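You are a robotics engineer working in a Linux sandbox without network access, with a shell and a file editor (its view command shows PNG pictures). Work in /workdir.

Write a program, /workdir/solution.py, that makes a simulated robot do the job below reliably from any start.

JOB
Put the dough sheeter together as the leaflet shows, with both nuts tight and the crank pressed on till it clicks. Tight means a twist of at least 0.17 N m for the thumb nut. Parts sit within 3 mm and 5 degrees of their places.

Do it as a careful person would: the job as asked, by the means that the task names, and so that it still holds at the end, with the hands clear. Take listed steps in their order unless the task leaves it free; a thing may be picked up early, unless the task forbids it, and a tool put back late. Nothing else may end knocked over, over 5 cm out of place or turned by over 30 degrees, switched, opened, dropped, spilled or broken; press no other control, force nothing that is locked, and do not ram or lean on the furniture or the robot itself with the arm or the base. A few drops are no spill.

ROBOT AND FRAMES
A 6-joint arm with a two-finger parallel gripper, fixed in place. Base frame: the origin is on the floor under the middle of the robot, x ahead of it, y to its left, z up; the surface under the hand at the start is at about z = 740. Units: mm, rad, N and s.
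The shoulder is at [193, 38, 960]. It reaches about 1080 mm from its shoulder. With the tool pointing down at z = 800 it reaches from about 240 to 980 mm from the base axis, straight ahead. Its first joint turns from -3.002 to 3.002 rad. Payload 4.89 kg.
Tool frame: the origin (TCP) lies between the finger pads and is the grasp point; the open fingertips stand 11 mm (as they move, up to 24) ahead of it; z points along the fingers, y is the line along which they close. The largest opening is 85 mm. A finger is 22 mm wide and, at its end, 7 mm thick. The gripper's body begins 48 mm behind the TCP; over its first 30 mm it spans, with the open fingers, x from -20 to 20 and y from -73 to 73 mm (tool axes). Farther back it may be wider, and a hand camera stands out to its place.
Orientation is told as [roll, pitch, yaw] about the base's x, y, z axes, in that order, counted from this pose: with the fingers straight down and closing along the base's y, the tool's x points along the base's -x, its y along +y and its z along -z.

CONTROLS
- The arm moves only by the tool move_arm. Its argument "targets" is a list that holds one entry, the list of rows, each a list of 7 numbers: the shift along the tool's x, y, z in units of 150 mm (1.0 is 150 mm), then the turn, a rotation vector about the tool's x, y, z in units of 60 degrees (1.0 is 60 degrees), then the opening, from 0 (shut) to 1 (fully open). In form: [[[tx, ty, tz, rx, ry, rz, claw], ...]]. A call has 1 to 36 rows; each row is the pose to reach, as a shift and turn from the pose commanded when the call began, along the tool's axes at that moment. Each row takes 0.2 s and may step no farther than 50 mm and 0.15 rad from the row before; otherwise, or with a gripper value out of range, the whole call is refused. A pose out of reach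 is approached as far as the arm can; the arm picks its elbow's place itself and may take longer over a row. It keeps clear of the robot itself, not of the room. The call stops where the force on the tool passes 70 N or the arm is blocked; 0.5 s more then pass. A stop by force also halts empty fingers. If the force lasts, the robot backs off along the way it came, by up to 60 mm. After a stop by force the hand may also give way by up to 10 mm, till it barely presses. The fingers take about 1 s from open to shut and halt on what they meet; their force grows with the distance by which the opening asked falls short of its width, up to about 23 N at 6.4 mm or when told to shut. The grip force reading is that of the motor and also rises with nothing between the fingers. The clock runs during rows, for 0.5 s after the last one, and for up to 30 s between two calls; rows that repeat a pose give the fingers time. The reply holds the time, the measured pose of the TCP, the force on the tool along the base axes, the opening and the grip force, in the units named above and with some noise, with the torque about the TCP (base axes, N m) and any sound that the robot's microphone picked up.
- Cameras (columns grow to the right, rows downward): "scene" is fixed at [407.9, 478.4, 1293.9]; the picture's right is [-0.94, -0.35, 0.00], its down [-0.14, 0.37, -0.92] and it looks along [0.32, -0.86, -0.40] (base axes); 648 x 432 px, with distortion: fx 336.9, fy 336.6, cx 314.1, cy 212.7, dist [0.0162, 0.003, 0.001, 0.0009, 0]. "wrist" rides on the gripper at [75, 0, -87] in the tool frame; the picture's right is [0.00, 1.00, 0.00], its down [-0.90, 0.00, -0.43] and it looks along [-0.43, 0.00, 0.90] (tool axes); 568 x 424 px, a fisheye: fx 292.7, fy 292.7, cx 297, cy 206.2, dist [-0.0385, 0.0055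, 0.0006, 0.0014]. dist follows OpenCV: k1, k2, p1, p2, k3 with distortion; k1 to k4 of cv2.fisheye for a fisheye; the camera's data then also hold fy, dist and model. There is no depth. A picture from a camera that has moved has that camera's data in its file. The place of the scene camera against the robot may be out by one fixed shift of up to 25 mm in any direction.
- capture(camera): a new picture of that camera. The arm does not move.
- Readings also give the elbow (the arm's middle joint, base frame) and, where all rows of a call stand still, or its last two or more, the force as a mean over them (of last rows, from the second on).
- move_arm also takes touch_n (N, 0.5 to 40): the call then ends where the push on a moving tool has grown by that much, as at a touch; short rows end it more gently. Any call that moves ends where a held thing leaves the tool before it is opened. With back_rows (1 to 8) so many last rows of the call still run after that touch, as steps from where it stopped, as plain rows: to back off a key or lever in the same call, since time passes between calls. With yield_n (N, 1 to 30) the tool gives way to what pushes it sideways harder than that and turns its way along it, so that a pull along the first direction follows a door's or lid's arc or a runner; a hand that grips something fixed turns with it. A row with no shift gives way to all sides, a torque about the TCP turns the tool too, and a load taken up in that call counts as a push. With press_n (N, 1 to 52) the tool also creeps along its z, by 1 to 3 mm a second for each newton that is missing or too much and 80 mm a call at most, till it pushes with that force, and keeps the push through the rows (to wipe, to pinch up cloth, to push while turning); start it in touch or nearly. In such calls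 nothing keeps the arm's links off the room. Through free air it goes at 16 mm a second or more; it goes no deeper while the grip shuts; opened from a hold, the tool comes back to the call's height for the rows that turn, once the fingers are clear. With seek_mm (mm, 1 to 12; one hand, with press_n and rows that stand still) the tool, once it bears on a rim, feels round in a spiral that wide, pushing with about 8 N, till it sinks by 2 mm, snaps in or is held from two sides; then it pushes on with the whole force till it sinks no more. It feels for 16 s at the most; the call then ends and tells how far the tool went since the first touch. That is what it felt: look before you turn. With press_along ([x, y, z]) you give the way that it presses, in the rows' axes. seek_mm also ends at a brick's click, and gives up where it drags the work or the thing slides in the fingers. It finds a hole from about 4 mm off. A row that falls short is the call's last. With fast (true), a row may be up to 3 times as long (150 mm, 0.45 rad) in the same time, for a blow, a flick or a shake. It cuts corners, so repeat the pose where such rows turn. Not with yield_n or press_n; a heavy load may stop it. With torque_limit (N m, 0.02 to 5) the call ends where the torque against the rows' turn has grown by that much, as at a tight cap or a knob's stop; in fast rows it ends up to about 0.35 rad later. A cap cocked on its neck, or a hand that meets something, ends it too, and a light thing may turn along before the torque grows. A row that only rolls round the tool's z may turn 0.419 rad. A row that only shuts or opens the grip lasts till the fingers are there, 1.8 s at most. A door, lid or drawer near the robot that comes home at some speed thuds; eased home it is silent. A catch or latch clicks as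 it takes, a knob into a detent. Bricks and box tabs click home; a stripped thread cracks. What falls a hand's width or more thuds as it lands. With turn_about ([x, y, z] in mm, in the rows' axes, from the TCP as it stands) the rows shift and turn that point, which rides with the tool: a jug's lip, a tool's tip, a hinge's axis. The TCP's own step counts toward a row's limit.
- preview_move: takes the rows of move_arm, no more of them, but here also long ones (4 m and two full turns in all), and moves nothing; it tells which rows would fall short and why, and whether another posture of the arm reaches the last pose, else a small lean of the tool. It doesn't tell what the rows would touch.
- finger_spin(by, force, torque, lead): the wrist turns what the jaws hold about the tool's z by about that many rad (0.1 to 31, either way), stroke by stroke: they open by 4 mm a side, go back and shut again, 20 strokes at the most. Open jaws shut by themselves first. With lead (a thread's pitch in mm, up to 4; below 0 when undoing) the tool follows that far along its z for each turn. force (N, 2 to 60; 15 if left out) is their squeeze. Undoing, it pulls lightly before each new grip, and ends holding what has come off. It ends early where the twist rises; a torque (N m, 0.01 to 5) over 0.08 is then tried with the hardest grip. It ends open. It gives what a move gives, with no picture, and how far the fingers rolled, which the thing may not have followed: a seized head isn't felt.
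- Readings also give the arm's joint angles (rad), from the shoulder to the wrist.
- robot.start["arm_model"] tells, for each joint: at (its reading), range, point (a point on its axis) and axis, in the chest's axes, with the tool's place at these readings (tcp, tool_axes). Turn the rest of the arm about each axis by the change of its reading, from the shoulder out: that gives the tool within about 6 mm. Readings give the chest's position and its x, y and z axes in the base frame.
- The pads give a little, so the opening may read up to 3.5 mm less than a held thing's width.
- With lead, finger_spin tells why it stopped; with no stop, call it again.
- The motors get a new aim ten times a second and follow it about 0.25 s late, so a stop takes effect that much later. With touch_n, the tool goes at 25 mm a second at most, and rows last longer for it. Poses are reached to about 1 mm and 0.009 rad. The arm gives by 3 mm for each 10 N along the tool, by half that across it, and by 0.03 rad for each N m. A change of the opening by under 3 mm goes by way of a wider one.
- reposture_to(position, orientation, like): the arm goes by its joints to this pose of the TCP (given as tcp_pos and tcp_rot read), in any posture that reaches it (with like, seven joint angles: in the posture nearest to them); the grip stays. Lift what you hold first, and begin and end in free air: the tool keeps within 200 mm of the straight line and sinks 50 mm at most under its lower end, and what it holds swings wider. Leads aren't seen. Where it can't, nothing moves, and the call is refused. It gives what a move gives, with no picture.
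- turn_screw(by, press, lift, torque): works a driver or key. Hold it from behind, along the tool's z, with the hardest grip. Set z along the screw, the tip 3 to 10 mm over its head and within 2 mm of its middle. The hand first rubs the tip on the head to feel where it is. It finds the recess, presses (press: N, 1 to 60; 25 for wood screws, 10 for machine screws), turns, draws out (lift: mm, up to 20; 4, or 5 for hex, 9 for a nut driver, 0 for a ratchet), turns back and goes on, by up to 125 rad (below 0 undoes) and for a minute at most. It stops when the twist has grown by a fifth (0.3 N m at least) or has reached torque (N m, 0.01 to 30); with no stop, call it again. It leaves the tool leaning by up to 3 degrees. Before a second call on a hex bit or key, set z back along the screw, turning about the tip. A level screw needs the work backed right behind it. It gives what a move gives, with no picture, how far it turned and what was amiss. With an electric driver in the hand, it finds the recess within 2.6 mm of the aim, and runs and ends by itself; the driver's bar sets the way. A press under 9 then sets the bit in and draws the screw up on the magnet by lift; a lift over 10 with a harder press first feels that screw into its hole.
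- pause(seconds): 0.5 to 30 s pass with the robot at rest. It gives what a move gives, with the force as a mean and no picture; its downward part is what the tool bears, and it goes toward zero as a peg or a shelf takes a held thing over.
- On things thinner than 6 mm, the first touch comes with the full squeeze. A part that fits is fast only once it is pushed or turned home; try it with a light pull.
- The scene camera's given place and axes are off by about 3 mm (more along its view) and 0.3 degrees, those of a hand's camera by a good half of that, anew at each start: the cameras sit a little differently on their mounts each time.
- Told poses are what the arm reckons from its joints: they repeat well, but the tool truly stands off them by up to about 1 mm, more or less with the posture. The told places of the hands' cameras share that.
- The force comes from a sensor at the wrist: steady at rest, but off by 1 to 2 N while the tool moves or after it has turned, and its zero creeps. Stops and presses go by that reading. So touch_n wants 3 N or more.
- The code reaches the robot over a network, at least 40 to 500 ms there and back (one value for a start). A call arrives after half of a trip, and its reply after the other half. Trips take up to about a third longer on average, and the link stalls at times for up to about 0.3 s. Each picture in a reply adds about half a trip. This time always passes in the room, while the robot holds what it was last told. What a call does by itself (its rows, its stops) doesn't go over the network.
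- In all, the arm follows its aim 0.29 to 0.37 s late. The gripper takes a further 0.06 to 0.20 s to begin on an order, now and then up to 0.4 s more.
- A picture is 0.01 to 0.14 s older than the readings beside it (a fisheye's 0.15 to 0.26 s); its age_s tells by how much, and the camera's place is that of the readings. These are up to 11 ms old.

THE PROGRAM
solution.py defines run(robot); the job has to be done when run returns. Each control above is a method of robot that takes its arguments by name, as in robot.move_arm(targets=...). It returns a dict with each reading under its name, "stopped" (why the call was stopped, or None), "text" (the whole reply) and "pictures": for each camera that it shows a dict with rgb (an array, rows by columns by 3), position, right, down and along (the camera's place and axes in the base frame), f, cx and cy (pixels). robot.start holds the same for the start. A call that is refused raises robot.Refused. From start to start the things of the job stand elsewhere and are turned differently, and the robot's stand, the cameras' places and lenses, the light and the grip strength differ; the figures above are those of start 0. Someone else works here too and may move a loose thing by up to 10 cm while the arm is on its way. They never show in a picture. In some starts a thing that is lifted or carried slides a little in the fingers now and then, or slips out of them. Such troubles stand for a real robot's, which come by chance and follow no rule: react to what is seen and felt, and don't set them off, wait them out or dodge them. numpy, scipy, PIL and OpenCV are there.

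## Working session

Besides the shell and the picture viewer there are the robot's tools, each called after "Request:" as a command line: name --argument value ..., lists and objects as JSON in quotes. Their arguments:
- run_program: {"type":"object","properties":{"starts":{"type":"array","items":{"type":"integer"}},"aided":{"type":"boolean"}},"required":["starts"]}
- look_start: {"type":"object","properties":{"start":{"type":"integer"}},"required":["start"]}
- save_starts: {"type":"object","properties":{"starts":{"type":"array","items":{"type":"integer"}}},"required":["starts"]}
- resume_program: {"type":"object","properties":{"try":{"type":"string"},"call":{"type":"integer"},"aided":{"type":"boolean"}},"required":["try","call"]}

Start 0 reads:
t: 0.0
tcp_pos: [323.9, -435.1, 1078.0]
tcp_rot: [0.0, 0.0, 0.0]
wrist_force: [0.0, 0.0, 0.0]
moment: [0.0, 0.0, 0.0]
gripper_width: 85.0
grasp_force: 0.1
joint angles: [-1.292, 0.01, 0.0, 1.726, 1.737, 1.571, -1.293]
elbow: [68.0, -2.0, 1384.9]
chest position: [-0.2, -0.0, 960.4]
chest axes: [[1.0, 0.0, 0.0], [0.0, 1.0, 0.0], [0.0, 0.0, 1.0]]
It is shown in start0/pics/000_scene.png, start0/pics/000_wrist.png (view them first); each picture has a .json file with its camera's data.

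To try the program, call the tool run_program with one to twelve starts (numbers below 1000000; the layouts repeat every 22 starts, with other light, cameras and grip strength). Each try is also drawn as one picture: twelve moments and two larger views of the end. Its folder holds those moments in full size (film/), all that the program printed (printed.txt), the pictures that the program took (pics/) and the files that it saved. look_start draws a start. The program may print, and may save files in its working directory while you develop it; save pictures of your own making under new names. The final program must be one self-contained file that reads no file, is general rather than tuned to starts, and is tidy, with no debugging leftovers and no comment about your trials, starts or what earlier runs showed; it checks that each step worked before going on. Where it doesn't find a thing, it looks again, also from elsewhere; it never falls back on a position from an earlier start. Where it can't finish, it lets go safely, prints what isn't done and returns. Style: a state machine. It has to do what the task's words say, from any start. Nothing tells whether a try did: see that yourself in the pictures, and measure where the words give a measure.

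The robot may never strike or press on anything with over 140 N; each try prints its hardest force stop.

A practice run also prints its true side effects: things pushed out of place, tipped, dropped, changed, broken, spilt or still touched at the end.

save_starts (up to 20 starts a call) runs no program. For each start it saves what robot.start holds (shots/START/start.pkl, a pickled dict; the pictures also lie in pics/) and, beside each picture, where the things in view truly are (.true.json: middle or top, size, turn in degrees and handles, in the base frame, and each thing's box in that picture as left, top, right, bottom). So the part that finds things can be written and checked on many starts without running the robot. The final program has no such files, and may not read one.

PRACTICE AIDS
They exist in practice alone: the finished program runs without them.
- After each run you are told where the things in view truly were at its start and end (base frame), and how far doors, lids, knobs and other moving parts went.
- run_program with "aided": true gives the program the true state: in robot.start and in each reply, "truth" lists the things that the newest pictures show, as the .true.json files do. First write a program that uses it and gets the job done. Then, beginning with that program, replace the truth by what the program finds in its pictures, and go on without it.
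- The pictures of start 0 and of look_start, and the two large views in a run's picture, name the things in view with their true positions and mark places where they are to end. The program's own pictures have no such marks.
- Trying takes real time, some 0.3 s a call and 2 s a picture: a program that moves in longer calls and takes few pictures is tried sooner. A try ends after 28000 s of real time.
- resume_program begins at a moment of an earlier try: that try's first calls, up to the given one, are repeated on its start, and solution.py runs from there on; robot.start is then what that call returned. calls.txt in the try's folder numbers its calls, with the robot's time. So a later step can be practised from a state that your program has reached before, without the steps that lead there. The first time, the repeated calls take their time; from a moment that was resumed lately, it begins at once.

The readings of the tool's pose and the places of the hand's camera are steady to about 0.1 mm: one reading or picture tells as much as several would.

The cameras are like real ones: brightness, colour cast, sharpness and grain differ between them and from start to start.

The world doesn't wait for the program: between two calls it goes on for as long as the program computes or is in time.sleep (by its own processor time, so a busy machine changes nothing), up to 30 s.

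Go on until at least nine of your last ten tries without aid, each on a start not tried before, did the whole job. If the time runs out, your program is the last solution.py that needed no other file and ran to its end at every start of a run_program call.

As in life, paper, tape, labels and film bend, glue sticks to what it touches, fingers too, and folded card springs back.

```bash
cd /workdir; ls -laR . | head -50; cat start0/pics/*.json; nproc; free -g
```

```text
.:
total 16
drwxr-xr-x  4 agent agent 4096 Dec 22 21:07 .
drwxr-xr-x 22 root  root  4096 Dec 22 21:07 ..
drwxr-xr-x  2 agent agent 4096 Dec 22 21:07 pics
drwxr-xr-x  3 agent agent 4096 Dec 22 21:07 start0

./pics:
total 8
drwxr-xr-x 2 agent agent 4096 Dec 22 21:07 .
drwxr-xr-x 4 agent agent 4096 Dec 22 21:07 ..

./start0:
total 12
drwxr-xr-x 3 agent agent 4096 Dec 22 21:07 .
drwxr-xr-x 4 agent agent 4096 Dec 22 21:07 ..
drwxr-xr-x 2 agent agent 4096 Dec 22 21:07 pics

./start0/pics:
total 748
drwxr-xr-x 2 agent agent   4096 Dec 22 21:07 .
drwxr-xr-x 3 agent agent   4096 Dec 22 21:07 ..
-rw-r--r-- 1 agent agent    272 Jan  1  1970 000_scene.json
-rw-r--r-- 1 agent agent 369828 Jan  1  1970 000_scene.png
-rw-r--r-- 1 agent agent    269 Jan  1  1970 000_wrist.json
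-rw-r--r-- 1 agent agent 375686 Jan  1  1970 000_wrist.png
{"position": [407.9, 478.4, 1293.9], "right": [-0.9385, -0.3454, 0.0], "down": [-0.1377, 0.3741, -0.9171], "along": [0.3168, -0.8606, -0.3987], "f": 336.9, "cx": 314.1, "cy": 212.7, "fy": 336.6, "dist": [0.0162, 0.003, 0.001, 0.0009, 0], "model": "radial", "age_s": 0.023}{"position": [248.3, -434.6, 1165.2], "right": [-0.0011, 1.0, 0.0001], "down": [0.9024, 0.001, 0.4309], "along": [0.4309, 0.0006, -0.9024], "f": 292.7, "cx": 297.0, "cy": 206.2, "fy": 292.7, "dist": [-0.0385, 0.0055, 0.0006, 0.0014], "model": "fisheye", "age_s": 0.209}2
               total        used        free      shared  buff/cache   available
Mem:               3           0           3           0           0           3
Swap:              0           0           0
```

View /workdir/start0/pics/000_scene.png

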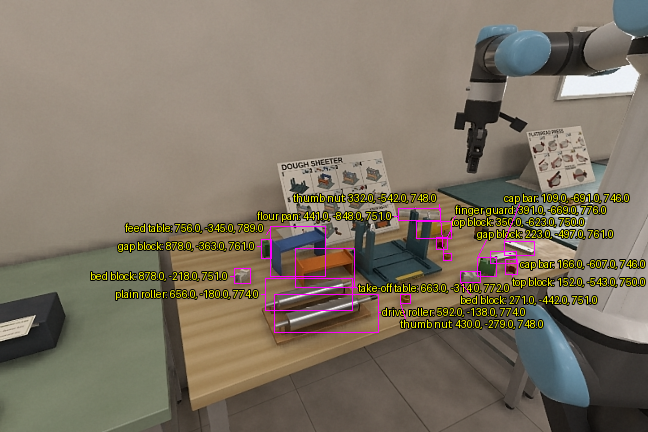

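View /workdir/start0/pics/000_wrist.png

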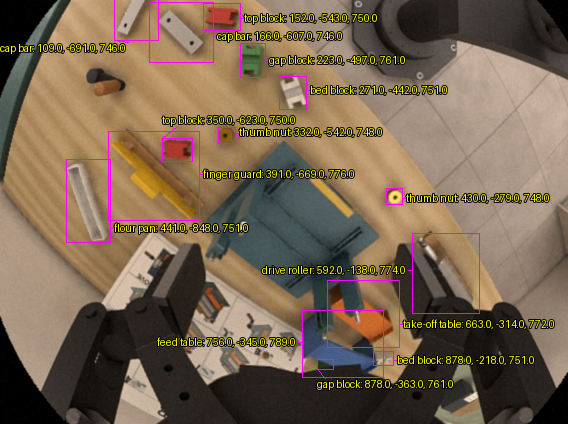

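Request:
save_starts --starts '[0,1,2,3,4,5,6,7,8,9,10,11,12,13,14,15,16,17,18,19]'

```text
shots/0: start.pkl, pics/000_scene.true.json, pics/000_wrist.true.json
shots/1: start.pkl, pics/000_scene.true.json, pics/000_wrist.true.json
shots/2: start.pkl, pics/000_scene.true.json, pics/000_wrist.true.json
shots/3: start.pkl, pics/000_scene.true.json, pics/000_wrist.true.json
shots/4: start.pkl, pics/000_scene.true.json, pics/000_wrist.true.json
shots/5: start.pkl, pics/000_scene.true.json, pics/000_wrist.true.json
shots/6: start.pkl, pics/000_scene.true.json, pics/000_wrist.true.json
shots/7: start.pkl, pics/000_scene.true.json, pics/000_wrist.true.json
shots/8: start.pkl, pics/000_scene.true.json, pics/000_wrist.true.json
shots/9: start.pkl, pics/000_scene.true.json, pics/000_wrist.true.json
shots/10: start.pkl, pics/000_scene.true.json, pics/000_wrist.true.json
shots/11: start.pkl, pics/000_scene.true.json, pics/000_wrist.true.json
shots/12: start.pkl, pics/000_scene.true.json, pics/000_wrist.true.json
shots/13: start.pkl, pics/000_scene.true.json, pics/000_wrist.true.json
shots/14: start.pkl, pics/000_scene.true.json, pics/000_wrist.true.json
shots/15: start.pkl, pics/000_scene.true.json, pics/000_wrist.true.json
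shots/16: start.pkl, pics/000_scene.true.json, pics/000_wrist.true.json
shots/17: start.pkl, pics/000_scene.true.json, pics/000_wrist.true.json
shots/18: start.pkl, pics/000_scene.true.json, pics/000_wrist.true.json
shots/19: start.pkl, pics/000_scene.true.json, pics/000_wrist.true.json
```

Request:
look_start --start 1

```text
t: 0.0
tcp_pos: [561.0, -213.3, 1001.8]
tcp_rot: [0.0, 0.0, 0.0]
wrist_force: [0.0, 0.0, 0.0]
moment: [0.0, 0.0, 0.0]
gripper_width: 85.2
grasp_force: 0.1
joint angles: [-0.651, 0.143, 0.0, 1.785, 1.927, 1.571, -0.651]
elbow: [112.0, -31.1, 1381.1]
chest position: [-0.1, 0.2, 960.0]
chest axes: [[1.0, -0.0002, 0.0], [0.0002, 1.0, 0.0], [0.0, 0.0, 1.0]]
pictures: runs/002_start1/pics/000_scene.png, runs/002_start1/pics/000_wrist.png
```

```bash
cd /workdir; cat shots/0/pics/000_scene.true.json; echo; cat shots/0/pics/000_wrist.true.json; echo; ls shots/0/pics; python3 -c "
import pickle
d=pickle.load(open('shots/0/start.pkl','rb'))
for k,v in d.items():
    if k!='pictures': print(k,':',v)
for k,v in d['pictures'].items():
    print(k,{a:(b if a!='rgb' else b.shape) for a,b in v.items()})
"; python3 --version; pip list 2>/dev/null; which gcc g++ cc
```

```text
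{"time_s": 0.0, "things": [{"name": "feed table", "centre": [756.0, -345.0, 789.0], "size": [156.0, 58.0, 98.0], "yaw": -127.0, "tilt": 0, "foot_top_z": [740.0, 838.0], "box": [270, 226, 325, 276]}, {"name": "take-off table", "centre": [663.0, -314.0, 772.0], "size": [156.0, 58.0, 64.0], "yaw": -137.0, "tilt": 0, "foot_top_z": [740.0, 804.0], "box": [295, 248, 354, 287]}, {"name": "flour pan", "centre": [441.0, -848.0, 751.0], "size": [160.0, 38.0, 22.0], "yaw": -174.0, "tilt": 0, "foot_top_z": [740.0, 762.0], "box": [398, 208, 440, 220]}, {"name": "bed block", "centre": [878.0, -218.0, 751.0], "size": [24.0, 42.0, 22.0], "yaw": -4.0, "tilt": 0, "foot_top_z": [740.0, 762.0], "box": [234, 268, 250, 283]}, {"name": "bed block", "centre": [271.0, -442.0, 751.0], "size": [24.0, 42.0, 22.0], "yaw": 109.0, "tilt": 0, "foot_top_z": [740.0, 762.0], "box": [460, 271, 480, 282]}, {"name": "gap block", "centre": [878.0, -363.0, 761.0], "size": [24.0, 42.0, 43.0], "yaw": 41.0, "tilt": 0, "foot_top_z": [740.0, 783.0], "box": [261, 239, 271, 258]}, {"name": "gap block", "centre": [223.0, -497.0, 761.0], "size": [24.0, 42.0, 43.0], "yaw": -96.0, "tilt": 0, "foot_top_z": [740.0, 783.0], "box": [477, 257, 496, 276]}, {"name": "top block", "centre": [350.0, -623.0, 750.0], "size": [24.0, 42.0, 21.0], "yaw": 172.0, "tilt": 0, "foot_top_z": [740.0, 761.0], "box": [436, 237, 447, 249]}, {"name": "top block", "centre": [152.0, -543.0, 750.0], "size": [24.0, 42.0, 21.0], "yaw": -11.0, "tilt": 0, "foot_top_z": [740.0, 761.0], "box": [505, 259, 517, 274]}, {"name": "plain roller", "centre": [656.0, -180.0, 774.0], "size": [40.0, 40.0, 232.0], "yaw": -44.0, "tilt": 90, "foot_top_z": [754.0, 794.0], "box": [265, 278, 352, 310]}, {"name": "drive roller", "centre": [592.0, -138.0, 774.0], "size": [40.0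, 40.0, 266.0], "yaw": -34.0, "tilt": 90, "foot_top_z": [754.0, 794.0], "box": [274, 294, 378, 332]}, {"name": "finger guard", "centre": [391.0, -669.0, 776.0], "size": [184.0, 12.0, 52.0], "yaw": -136.0, "tilt": 0, "foot_top_z": [750.0, 802.0], "box": [416, 221, 451, 238]}, {"name": "cap bar", "centre": [166.0, -607.0, 746.0], "size": [24.0, 84.0, 12.0], "yaw": 131.0, "tilt": 0, "foot_top_z": [740.0, 752.0], "box": [490, 251, 516, 263]}, {"name": "cap bar", "centre": [109.0, -691.0, 746.0], "size": [24.0, 84.0, 12.0], "yaw": 59.0, "tilt": 0, "foot_top_z": [740.0, 752.0], "box": [504, 241, 534, 255]}, {"name": "thumb nut", "centre": [430.0, -279.0, 748.0], "size": [24.0, 24.0, 16.0], "yaw": -2.0, "tilt": 0, "foot_top_z": [740.0, 756.0], "box": [400, 294, 410, 303]}, {"name": "thumb nut", "centre": [332.0, -542.0, 748.0], "size": [24.0, 24.0, 16.0], "yaw": -139.0, "tilt": 0, "foot_top_z": [740.0, 756.0], "box": [443, 253, 451, 260]}]}
{"time_s": 0.0, "things": [{"name": "feed table", "centre": [756.0, -345.0, 789.0], "size": [156.0, 58.0, 98.0], "yaw": -127.0, "tilt": 0, "foot_top_z": [740.0, 838.0], "box": [302, 310, 383, 377]}, {"name": "take-off table", "centre": [663.0, -314.0, 772.0], "size": [156.0, 58.0, 64.0], "yaw": -137.0, "tilt": 0, "foot_top_z": [740.0, 804.0], "box": [327, 280, 399, 347]}, {"name": "flour pan", "centre": [441.0, -848.0, 751.0], "size": [160.0, 38.0, 22.0], "yaw": -174.0, "tilt": 0, "foot_top_z": [740.0, 762.0], "box": [66, 159, 110, 242]}, {"name": "bed block", "centre": [878.0, -218.0, 751.0], "size": [24.0, 42.0, 22.0], "yaw": -4.0, "tilt": 0, "foot_top_z": [740.0, 762.0], "box": [373, 351, 393, 365]}, {"name": "bed block", "centre": [271.0, -442.0, 751.0], "size": [24.0, 42.0, 22.0], "yaw": 109.0, "tilt": 0, "foot_top_z": [740.0, 762.0], "box":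 [279, 76, 306, 109]}, {"name": "gap block", "centre": [878.0, -363.0, 761.0], "size": [24.0, 42.0, 43.0], "yaw": 41.0, "tilt": 0, "foot_top_z": [740.0, 783.0], "box": [317, 359, 333, 369]}, {"name": "gap block", "centre": [223.0, -497.0, 761.0], "size": [24.0, 42.0, 43.0], "yaw": -96.0, "tilt": 0, "foot_top_z": [740.0, 783.0], "box": [240, 43, 265, 77]}, {"name": "top block", "centre": [350.0, -623.0, 750.0], "size": [24.0, 42.0, 21.0], "yaw": 172.0, "tilt": 0, "foot_top_z": [740.0, 761.0], "box": [162, 138, 192, 161]}, {"name": "top block", "centre": [152.0, -543.0, 750.0], "size": [24.0, 42.0, 21.0], "yaw": -11.0, "tilt": 0, "foot_top_z": [740.0, 761.0], "box": [203, 3, 240, 30]}, {"name": "plain roller", "centre": [656.0, -180.0, 774.0], "size": [40.0, 40.0, 232.0], "yaw": -44.0, "tilt": 90, "foot_top_z": [754.0, 794.0]}, {"name": "drive roller", "centre": [592.0, -138.0, 774.0], "size": [40.0, 40.0, 266.0], "yaw": -34.0, "tilt": 90, "foot_top_z": [754.0, 794.0], "box": [412, 233, 479, 313]}, {"name": "finger guard", "centre": [391.0, -669.0, 776.0], "size": [184.0, 12.0, 52.0], "yaw": -136.0, "tilt": 0, "foot_top_z": [750.0, 802.0], "box": [108, 131, 199, 220]}, {"name": "cap bar", "centre": [166.0, -607.0, 746.0], "size": [24.0, 84.0, 12.0], "yaw": 131.0, "tilt": 0, "foot_top_z": [740.0, 752.0], "box": [149, 2, 213, 62]}, {"name": "cap bar", "centre": [109.0, -691.0, 746.0], "size": [24.0, 84.0, 12.0], "yaw": 59.0, "tilt": 0, "foot_top_z": [740.0, 752.0], "box": [114, -20, 158, 40]}, {"name": "thumb nut", "centre": [430.0, -279.0, 748.0], "size": [24.0, 24.0, 16.0], "yaw": -2.0, "tilt": 0, "foot_top_z": [740.0, 756.0], "box": [386, 188, 402, 204]}, {"name": "thumb nut", "centre": [332.0, -542.0, 748.0], "size": [24.0, 24.0, 16.0], "yaw": -139.0, "tilt": 0, "foot_top_z":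 [740.0, 756.0], "box": [218, 127, 235, 143]}]}
000_scene.json
000_scene.png
000_scene.true.json
000_wrist.json
000_wrist.png
000_wrist.true.json
stopped : None
text : t: 0.0
tcp_pos: [323.9, -435.1, 1078.0]
tcp_rot: [0.0, 0.0, 0.0]
wrist_force: [0.0, 0.0, 0.0]
moment: [0.0, 0.0, 0.0]
gripper_width: 85.0
grasp_force: 0.1
joint angles: [-1.292, 0.01, 0.0, 1.726, 1.737, 1.571, -1.293]
elbow: [68.0, -2.0, 1384.9]
chest position: [-0.2, -0.0, 960.4]
chest axes: [[1.0, 0.0, 0.0], [0.0, 1.0, 0.0], [0.0, 0.0, 1.0]]
t : 0.0
tcp_pos : [323.9, -435.1, 1078.0]
tcp_rot : [0.0, 0.0, 0.0]
wrist_force : [0.0, 0.0, 0.0]
moment : [0.0, 0.0, 0.0]
gripper_width : 85.0
grasp_force : 0.1
joint angles : [-1.292, 0.01, 0.0, 1.726, 1.737, 1.571, -1.293]
elbow : [68.0, -2.0, 1384.9]
chest position : [-0.2, -0.0, 960.4]
chest axes : [[1.0, 0.0, 0.0], [0.0, 1.0, 0.0], [0.0, 0.0, 1.0]]
arm_model : {'at': [-1.29242, 0.0103, 0.0, 1.72683, 1.73713, 1.5708, -1.29259], 'range': [[-2.96706, 2.96706], [-1.65806, 1.95477], [0.0, 0.0], [0.03491, 2.86234], [-1.15192, 4.76475], [-2.96706, 2.96706], [-3.05433, 3.05433]], 'point': [[60.0, 0.0, 0.0], [192.7, 37.9, 0.0], [192.7, 37.9, 0.0], [67.9, -2.3, 425.0], [174.2, -374.0, 360.1], [296.3, -339.1, 360.1], [323.8, -435.2, 260.1]], 'axis': [[0.0, 0.0, 1.0], [0.9615, 0.2748, 0.0], [0.0, 0.0, 0.0], [0.9615, 0.2748, 0.0], [-0.9615, -0.2748, 0.0], [-0.2748, 0.9615, -0.0001], [0.0, -0.0001, -1.0]], 'slides': [False, False, False, False, False, False, False], 'tcp': [323.8, -435.2, 118.1], 'tool_axes': [[-1.0, -0.0001, 0.0], [-0.0001, 1.0, -0.0001], [0.0, -0.0001, -1.0]]}
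scene {'position': array([ 407.9,  478.4, 1293.9]), 'right': array([-0.9385, -0.3454,  0.    ]), 'down': array([-0.1377,  0.3741, -0.9171]), 'along': array([ 0.3168, -0.8606, -0.3987]), 'f': 336.9, 'cx': 314.1, 'cy': 212.7, 'fy': 336.6, 'dist': array([0.0162, 0.003 , 0.001 , 0.0009, 0.    ]), 'model': 'radial', 'age_s': 0.023, 'rgb': (432, 648, 3)}
wrist {'position': array([ 248.3, -434.6, 1165.2]), 'right': array([-1.1e-03,  1.0e+00,  1.0e-04]), 'down': array([0.9024, 0.001 , 0.4309]), 'along': array([ 4.309e-01,  6.000e-04, -9.024e-01]), 'f': 292.7, 'cx': 297.0, 'cy': 206.2, 'fy': 292.7, 'dist': array([-0.0385,  0.0055,  0.0006,  0.0014]), 'model': 'fisheye', 'age_s': 0.209, 'rgb': (424, 568, 3)}
Python 3.13.15which: no gcc in (/usr/local/sbin:/usr/local/bin:/usr/sbin:/usr/bin:/sbin:/bin)
which: no g++ in (/usr/local/sbin:/usr/local/bin:/usr/sbin:/usr/bin:/sbin:/bin)
which: no cc in (/usr/local/sbin:/usr/local/bin:/usr/sbin:/usr/bin:/sbin:/bin)
```

View /workdir/runs/002_start1/pics/000_scene.png

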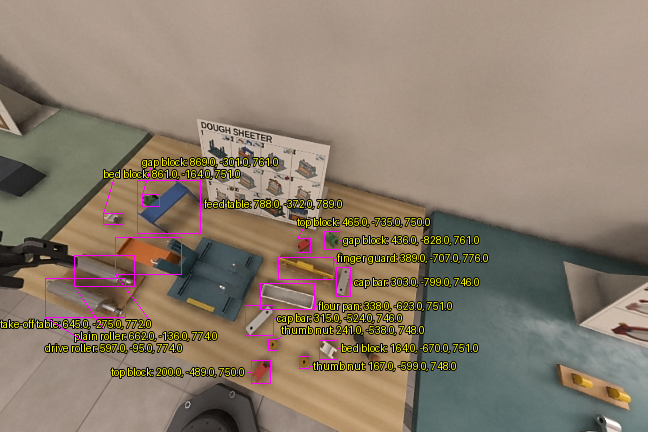

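View /workdir/runs/002_start1/pics/000_wrist.png

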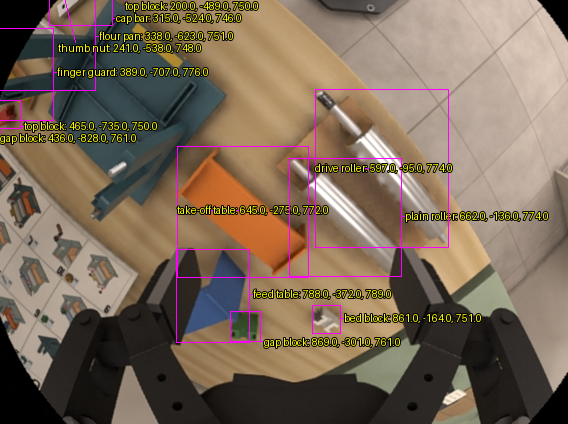

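Request:
save_starts --starts '[20,21,22,23]'

```text
shots/20: start.pkl, pics/000_scene.true.json, pics/000_wrist.true.json
shots/21: start.pkl, pics/000_scene.true.json, pics/000_wrist.true.json
shots/22: start.pkl, pics/000_scene.true.json, pics/000_wrist.true.json
shots/23: start.pkl, pics/000_scene.true.json, pics/000_wrist.true.json
```

```bash
cd /workdir; mkdir -p dev v; cat > dev/sheet.py <<'E'
import pickle,cv2,numpy as np,sys
for cam in ['scene','wrist']:
  for k in range(2):
    ims=[]
    for s in range(k*12,k*12+12):
        d=pickle.load(open(f'shots/{s}/start.pkl','rb'))
        im=d['pictures'][cam]['rgb'][:,:,::-1].copy()
        im=cv2.resize(im,(648,432))
        cv2.putText(im,str(s),(5,25),0,1,(0,255,255),2)
        ims.append(im)
    cv2.imwrite(f'v/sheet_{cam}{k}.png',np.vstack([np.hstack(ims[i:i+3]) for i in range(0,12,3)]))
for s in range(24):
    d=pickle.load(open(f'shots/{s}/start.pkl','rb'))
    p=d['pictures']
    print(s,d['tcp_pos'],d['chest position'],p['scene']['position'],p['scene']['rgb'].shape,p['scene']['f'],p['wrist']['f'],p['wrist']['cx'],p['wrist']['cy'],p['wrist']['rgb'].shape,np.round(p['wrist']['position']-d['tcp_pos'],1),p['wrist']['along'])
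E
python3 dev/sheet.py; python3 -c "
import cv2,scipy,numpy,PIL;print(cv2.__version__,scipy.__version__,numpy.__version__,PIL.__version__)"; python3 -c "help('modules')" 2>/dev/null | head -100 | tr -s ' ' | tr '\n' ' ' | head -c 4000
```

```text
0 [323.9, -435.1, 1078.0] [-0.2, -0.0, 960.4] [ 407.9  478.4 1293.9] (432, 648, 3) 336.9 292.7 297.0 206.2 (424, 568, 3) [-75.6   0.5  87.2] [ 4.309e-01  6.000e-04 -9.024e-01]
1 [561.0, -213.3, 1001.8] [-0.1, 0.2, 960.0] [ 230.5 -655.2 1441.8] (432, 648, 3) 215.4 292.7 297.0 206.2 (424, 568, 3) [-74.8   0.3  87.2] [ 4.285e-01  3.000e-04 -9.035e-01]
2 [215.3, -446.7, 1037.4] [-0.1, -0.1, 960.1] [ 224.7 -498.  1439.5] (432, 648, 3) 233.3 292.7 297.0 206.2 (424, 568, 3) [-75.7  -0.3  86.9] [ 4.317e-01 -7.000e-04 -9.020e-01]
3 [61.4, -443.6, 1106.6] [0.1, -0.1, 960.1] [  51.3 -639.9 1441.1] (432, 648, 3) 215.4 292.7 297.0 206.2 (424, 568, 3) [-74.5   0.   87. ] [ 0.4314  0.0015 -0.9022]
4 [448.4, -434.3, 1031.0] [0.1, -0.0, 959.9] [  60.  -655.8 1441.7] (432, 648, 3) 274.4 292.7 297.0 206.2 (424, 568, 3) [-75.5  -0.6  87. ] [ 0.4306 -0.0033 -0.9026]
5 [376.6, -314.9, 1006.4] [0.0, -0.1, 959.9] [  63.4 -648.9 1442.9] (432, 648, 3) 268.5 292.7 297.0 206.2 (424, 568, 3) [-76.1  -0.2  87. ] [ 4.289e-01  9.000e-04 -9.034e-01]
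6 [485.2, -221.9, 1004.3] [-0.0, 0.1, 960.0] [ 406.1 -501.7 1439.7] (432, 648, 3) 215.4 292.7 297.0 206.2 (424, 568, 3) [-75.6   0.3  87.3] [ 4.301e-01  2.000e-04 -9.028e-01]
7 [245.0, -368.1, 1103.9] [-0.2, -0.0, 960.0] [ 398.7 -639.7 1281.2] (432, 648, 3) 215.4 292.7 297.0 206.2 (424, 568, 3) [-75.5   0.2  87.1] [ 0.4295 -0.0019 -0.9031]
8 [518.3, -131.6, 1078.2] [-0.1, 0.0, 959.9] [  54.4 -639.1 1441.9] (432, 648, 3) 220.0 292.7 297.0 206.2 (424, 568, 3) [-74.7   0.4  87. ] [ 4.308e-01 -7.000e-04 -9.025e-01]
9 [215.7, -460.8, 1074.5] [0.1, -0.1, 960.1] [ 401.  -503.  1439.1] (432, 648, 3) 336.7 292.7 297.0 206.2 (424, 568, 3) [-75.5   0.6  87.4] [ 0.4303 -0.0011 -0.9027]
10 [599.4, -166.9, 1004.2] [-0.1, -0.1, 959.9] [  68.3 -655.4 1447.8] (432, 648, 3) 215.4 292.7 297.0 206.2 (424, 568, 3) [-75.6   0.   87.5] [ 0.43   -0.0014 -0.9028]
11 [557.4, -119.5, 1028.8] [0.1, -0.2, 960.0] [  56.9 -642.  1441.2] (432, 648, 3) 215.4 292.7 297.0 206.2 (424, 568, 3) [-75.2   0.5  87.2] [ 4.311e-01 -1.000e-04 -9.023e-01]
12 [164.1, -617.1, 1019.6] [-0.1, 0.1, 960.0] [ 398.3 -499.6 1438.9] (432, 648, 3) 268.2 292.7 297.0 206.2 (424, 568, 3) [-74.7  -0.2  87.2] [ 4.302e-01  4.000e-04 -9.027e-01]
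13 [503.7, -191.5, 1108.0] [-0.2, 0.1, 960.0] [ 230.5 -501.4 1441.2] (432, 648, 3) 262.3 292.7 297.0 206.2 (424, 568, 3) [-75.8   0.4  87.1] [ 4.293e-01  4.000e-04 -9.031e-01]
14 [533.7, -329.2, 1102.2] [-0.1, 0.0, 960.1] [  65.6 -652.3 1444.5] (432, 648, 3) 258.4 292.7 297.0 206.2 (424, 568, 3) [-74.9   0.4  87.2] [ 4.300e-01  9.000e-04 -9.028e-01]
15 [512.1, -227.9, 1020.4] [-0.2, -0.0, 960.1] [ 225.6 -502.9 1439.7] (432, 648, 3) 270.0 292.7 297.0 206.2 (424, 568, 3) [-75.8  -0.3  87.3] [ 0.4292 -0.0019 -0.9032]
16 [380.0, -246.8, 1090.1] [0.1, 0.2, 959.8] [ 224.3 -639.9 1441.4] (432, 648, 3) 254.3 292.7 297.0 206.2 (424, 568, 3) [-75.3   0.7  87.1] [ 4.309e-01 -8.000e-04 -9.024e-01]
17 [-18.3, -560.0, 1066.4] [-0.1, 0.1, 959.9] [ 216.6 -646.3 1439.4] (432, 648, 3) 247.7 292.7 297.0 206.2 (424, 568, 3) [-74.7   0.3  87.2] [ 4.290e-01 -3.000e-04 -9.033e-01]
18 [-11.6, -560.4, 1065.6] [-0.1, 0.2, 960.0] [ 218.1 -496.2 1439.3] (432, 648, 3) 217.3 292.7 297.0 206.2 (424, 568, 3) [-75.1  -0.4  87.3] [ 4.291e-01  7.000e-04 -9.032e-01]
19 [132.4, -491.7, 1065.4] [0.0, -0.0, 960.0] [  63.2 -651.8 1442.7] (432, 648, 3) 320.1 292.7 297.0 206.2 (424, 568, 3) [-75.2  -0.6  87.1] [ 4.301e-01  5.000e-04 -9.028e-01]
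20 [644.2, -47.0, 1069.4] [-0.0, 0.0, 960.0] [  57.6 -641.5 1441.6] (432, 648, 3) 215.4 292.7 297.0 206.2 (424, 568, 3) [-74.7   0.2  87.5] [ 4.304e-01 -9.000e-04 -9.027e-01]
21 [183.1, -440.1, 1091.0] [0.1, -0.1, 959.9] [ 397.2 -505.5 1439.7] (432, 648, 3) 215.4 292.7 297.0 206.2 (424, 568, 3) [-75.1  -0.1  87.2] [ 4.314e-01 -9.000e-04 -9.021e-01]
22 [474.5, -186.1, 1068.2] [-0.0, 0.1, 959.9] [ 397.1 -640.8 1440.9] (432, 648, 3) 254.6 292.7 297.0 206.2 (424, 568, 3) [-74.8   0.5  87.1] [ 4.313e-01  8.000e-04 -9.022e-01]
23 [552.0, -257.9, 1001.6] [-0.1, -0.0, 960.1] [ 228.6 -647.4 1440.6] (432, 648, 3) 262.9 292.7 297.0 206.2 (424, 568, 3) [-74.8  -0.3  87.4] [ 4.296e-01 -2.000e-04 -9.030e-01]
4.12.0 1.16.1 2.3.5 12.3.0
 Please wait a moment while I gather a list of all available modules...  OpenGL _stat fcntl readline PIL _statistics filecmp reprlib __future__ _string fileinput resource __hello__ _strptime fnmatch rlcompleter __phello__ _struct fractions robot_link _abc _suggestions fsspec runpy _aix_support _symtable ftplib sched _android_support _sysconfig functools scipy _apple_support _sysconfigdata__linux_x86_64-linux-gnu gc secrets _ast _testbuffer genericpath select _asyncio _testcapi getopt selectors _bisect _testclinic getpass shelve _blake2 _testclinic_limited gettext shlex _bz2 _testexternalinspection glfw shutil _codecs _testimportmultiple glob signal _codecs_cn _testinternalcapi graphlib site _codecs_hk _testlimitedcapi grp smtplib _codecs_iso2022 _testmultiphase gzip socket _codecs_jp _testsinglephase hashlib socketserver _codecs_kr _thread heapq sqlite3 _codecs_tw _threading_local hmac sre_compile _collections _tokenize html sre_constants _collections_abc _tracemalloc http sre_parse _colorize _typing idlelib ssl _compat_pickle _uuid imaplib stat _compression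 _warnings importlib statistics _contextvars _weakref importlib_resources string _csv _weakrefset inspect stringprep _ctypes _xxtestfuzz io struct _ctypes_test _zoneinfo ipaddress subprocess _curses abc itertools symtable _curses_panel absl json sys _datetime antigravity keyword sysconfig _dbm argparse linecache syslog _decimal array locale tabnanny _elementtree ast logging tarfile _functools asyncio lzma tempfile _gdbm atexit mailbox termios _hashlib base64 marshal test _heapq bdb math textwrap _imp binascii mimetypes this _interpchannels bisect mmap threading _interpqueues builtins modulefinder time _interpreters bz2 mujoco timeit _io cProfile multiprocessing tkinter _ios_support calendar netrc token _json cmath ntpath tokenize _locale cmd nturl2path tomllib _lsprof code numbers trace _lzma codecs numpy traceback _markupbase codeop opcode tracemalloc _md5 collections operator tty _multibytecodec colorsys optparse turtle _multiprocessing compileall os turtledemo _opcode concurrent pathlib types _opcode_metadata configparser pdb typing _operator contextlib pickle typing_extensions _osx_support contextvars pickletools unicodedata _pickle copy pkgutil unittest _posixshmem copyreg platform urllib _posixsubprocess csv plistlib uuid _py_abc ctypes poplib venv _pydatetime curses posix warnings _pydecimal cv2 posixpath wave _pyio dataclasses pprint weakref _pylong datetime profile webbrowser _pyrepl dbm pstats wsgiref _queue decimal pty xml _random difflib pwd xmlrpc _sha1 dis py_compile xxlimited _sha2 doctest pyclbr xxlimited_35 _sha3 email pydoc xxsubtype _signal encodings pydoc_data zipapp _sitebuiltins ensurepip pyexpat zipfile _socket enum queue zipimport _sqlite3 errno quopri zipp _sre etils random zlib _ssl faulthandler re zoneinfo  Enter any module name to get more help.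 Or, type "modules spam" to search for modules whose name or summary contain the string "spam".  
```

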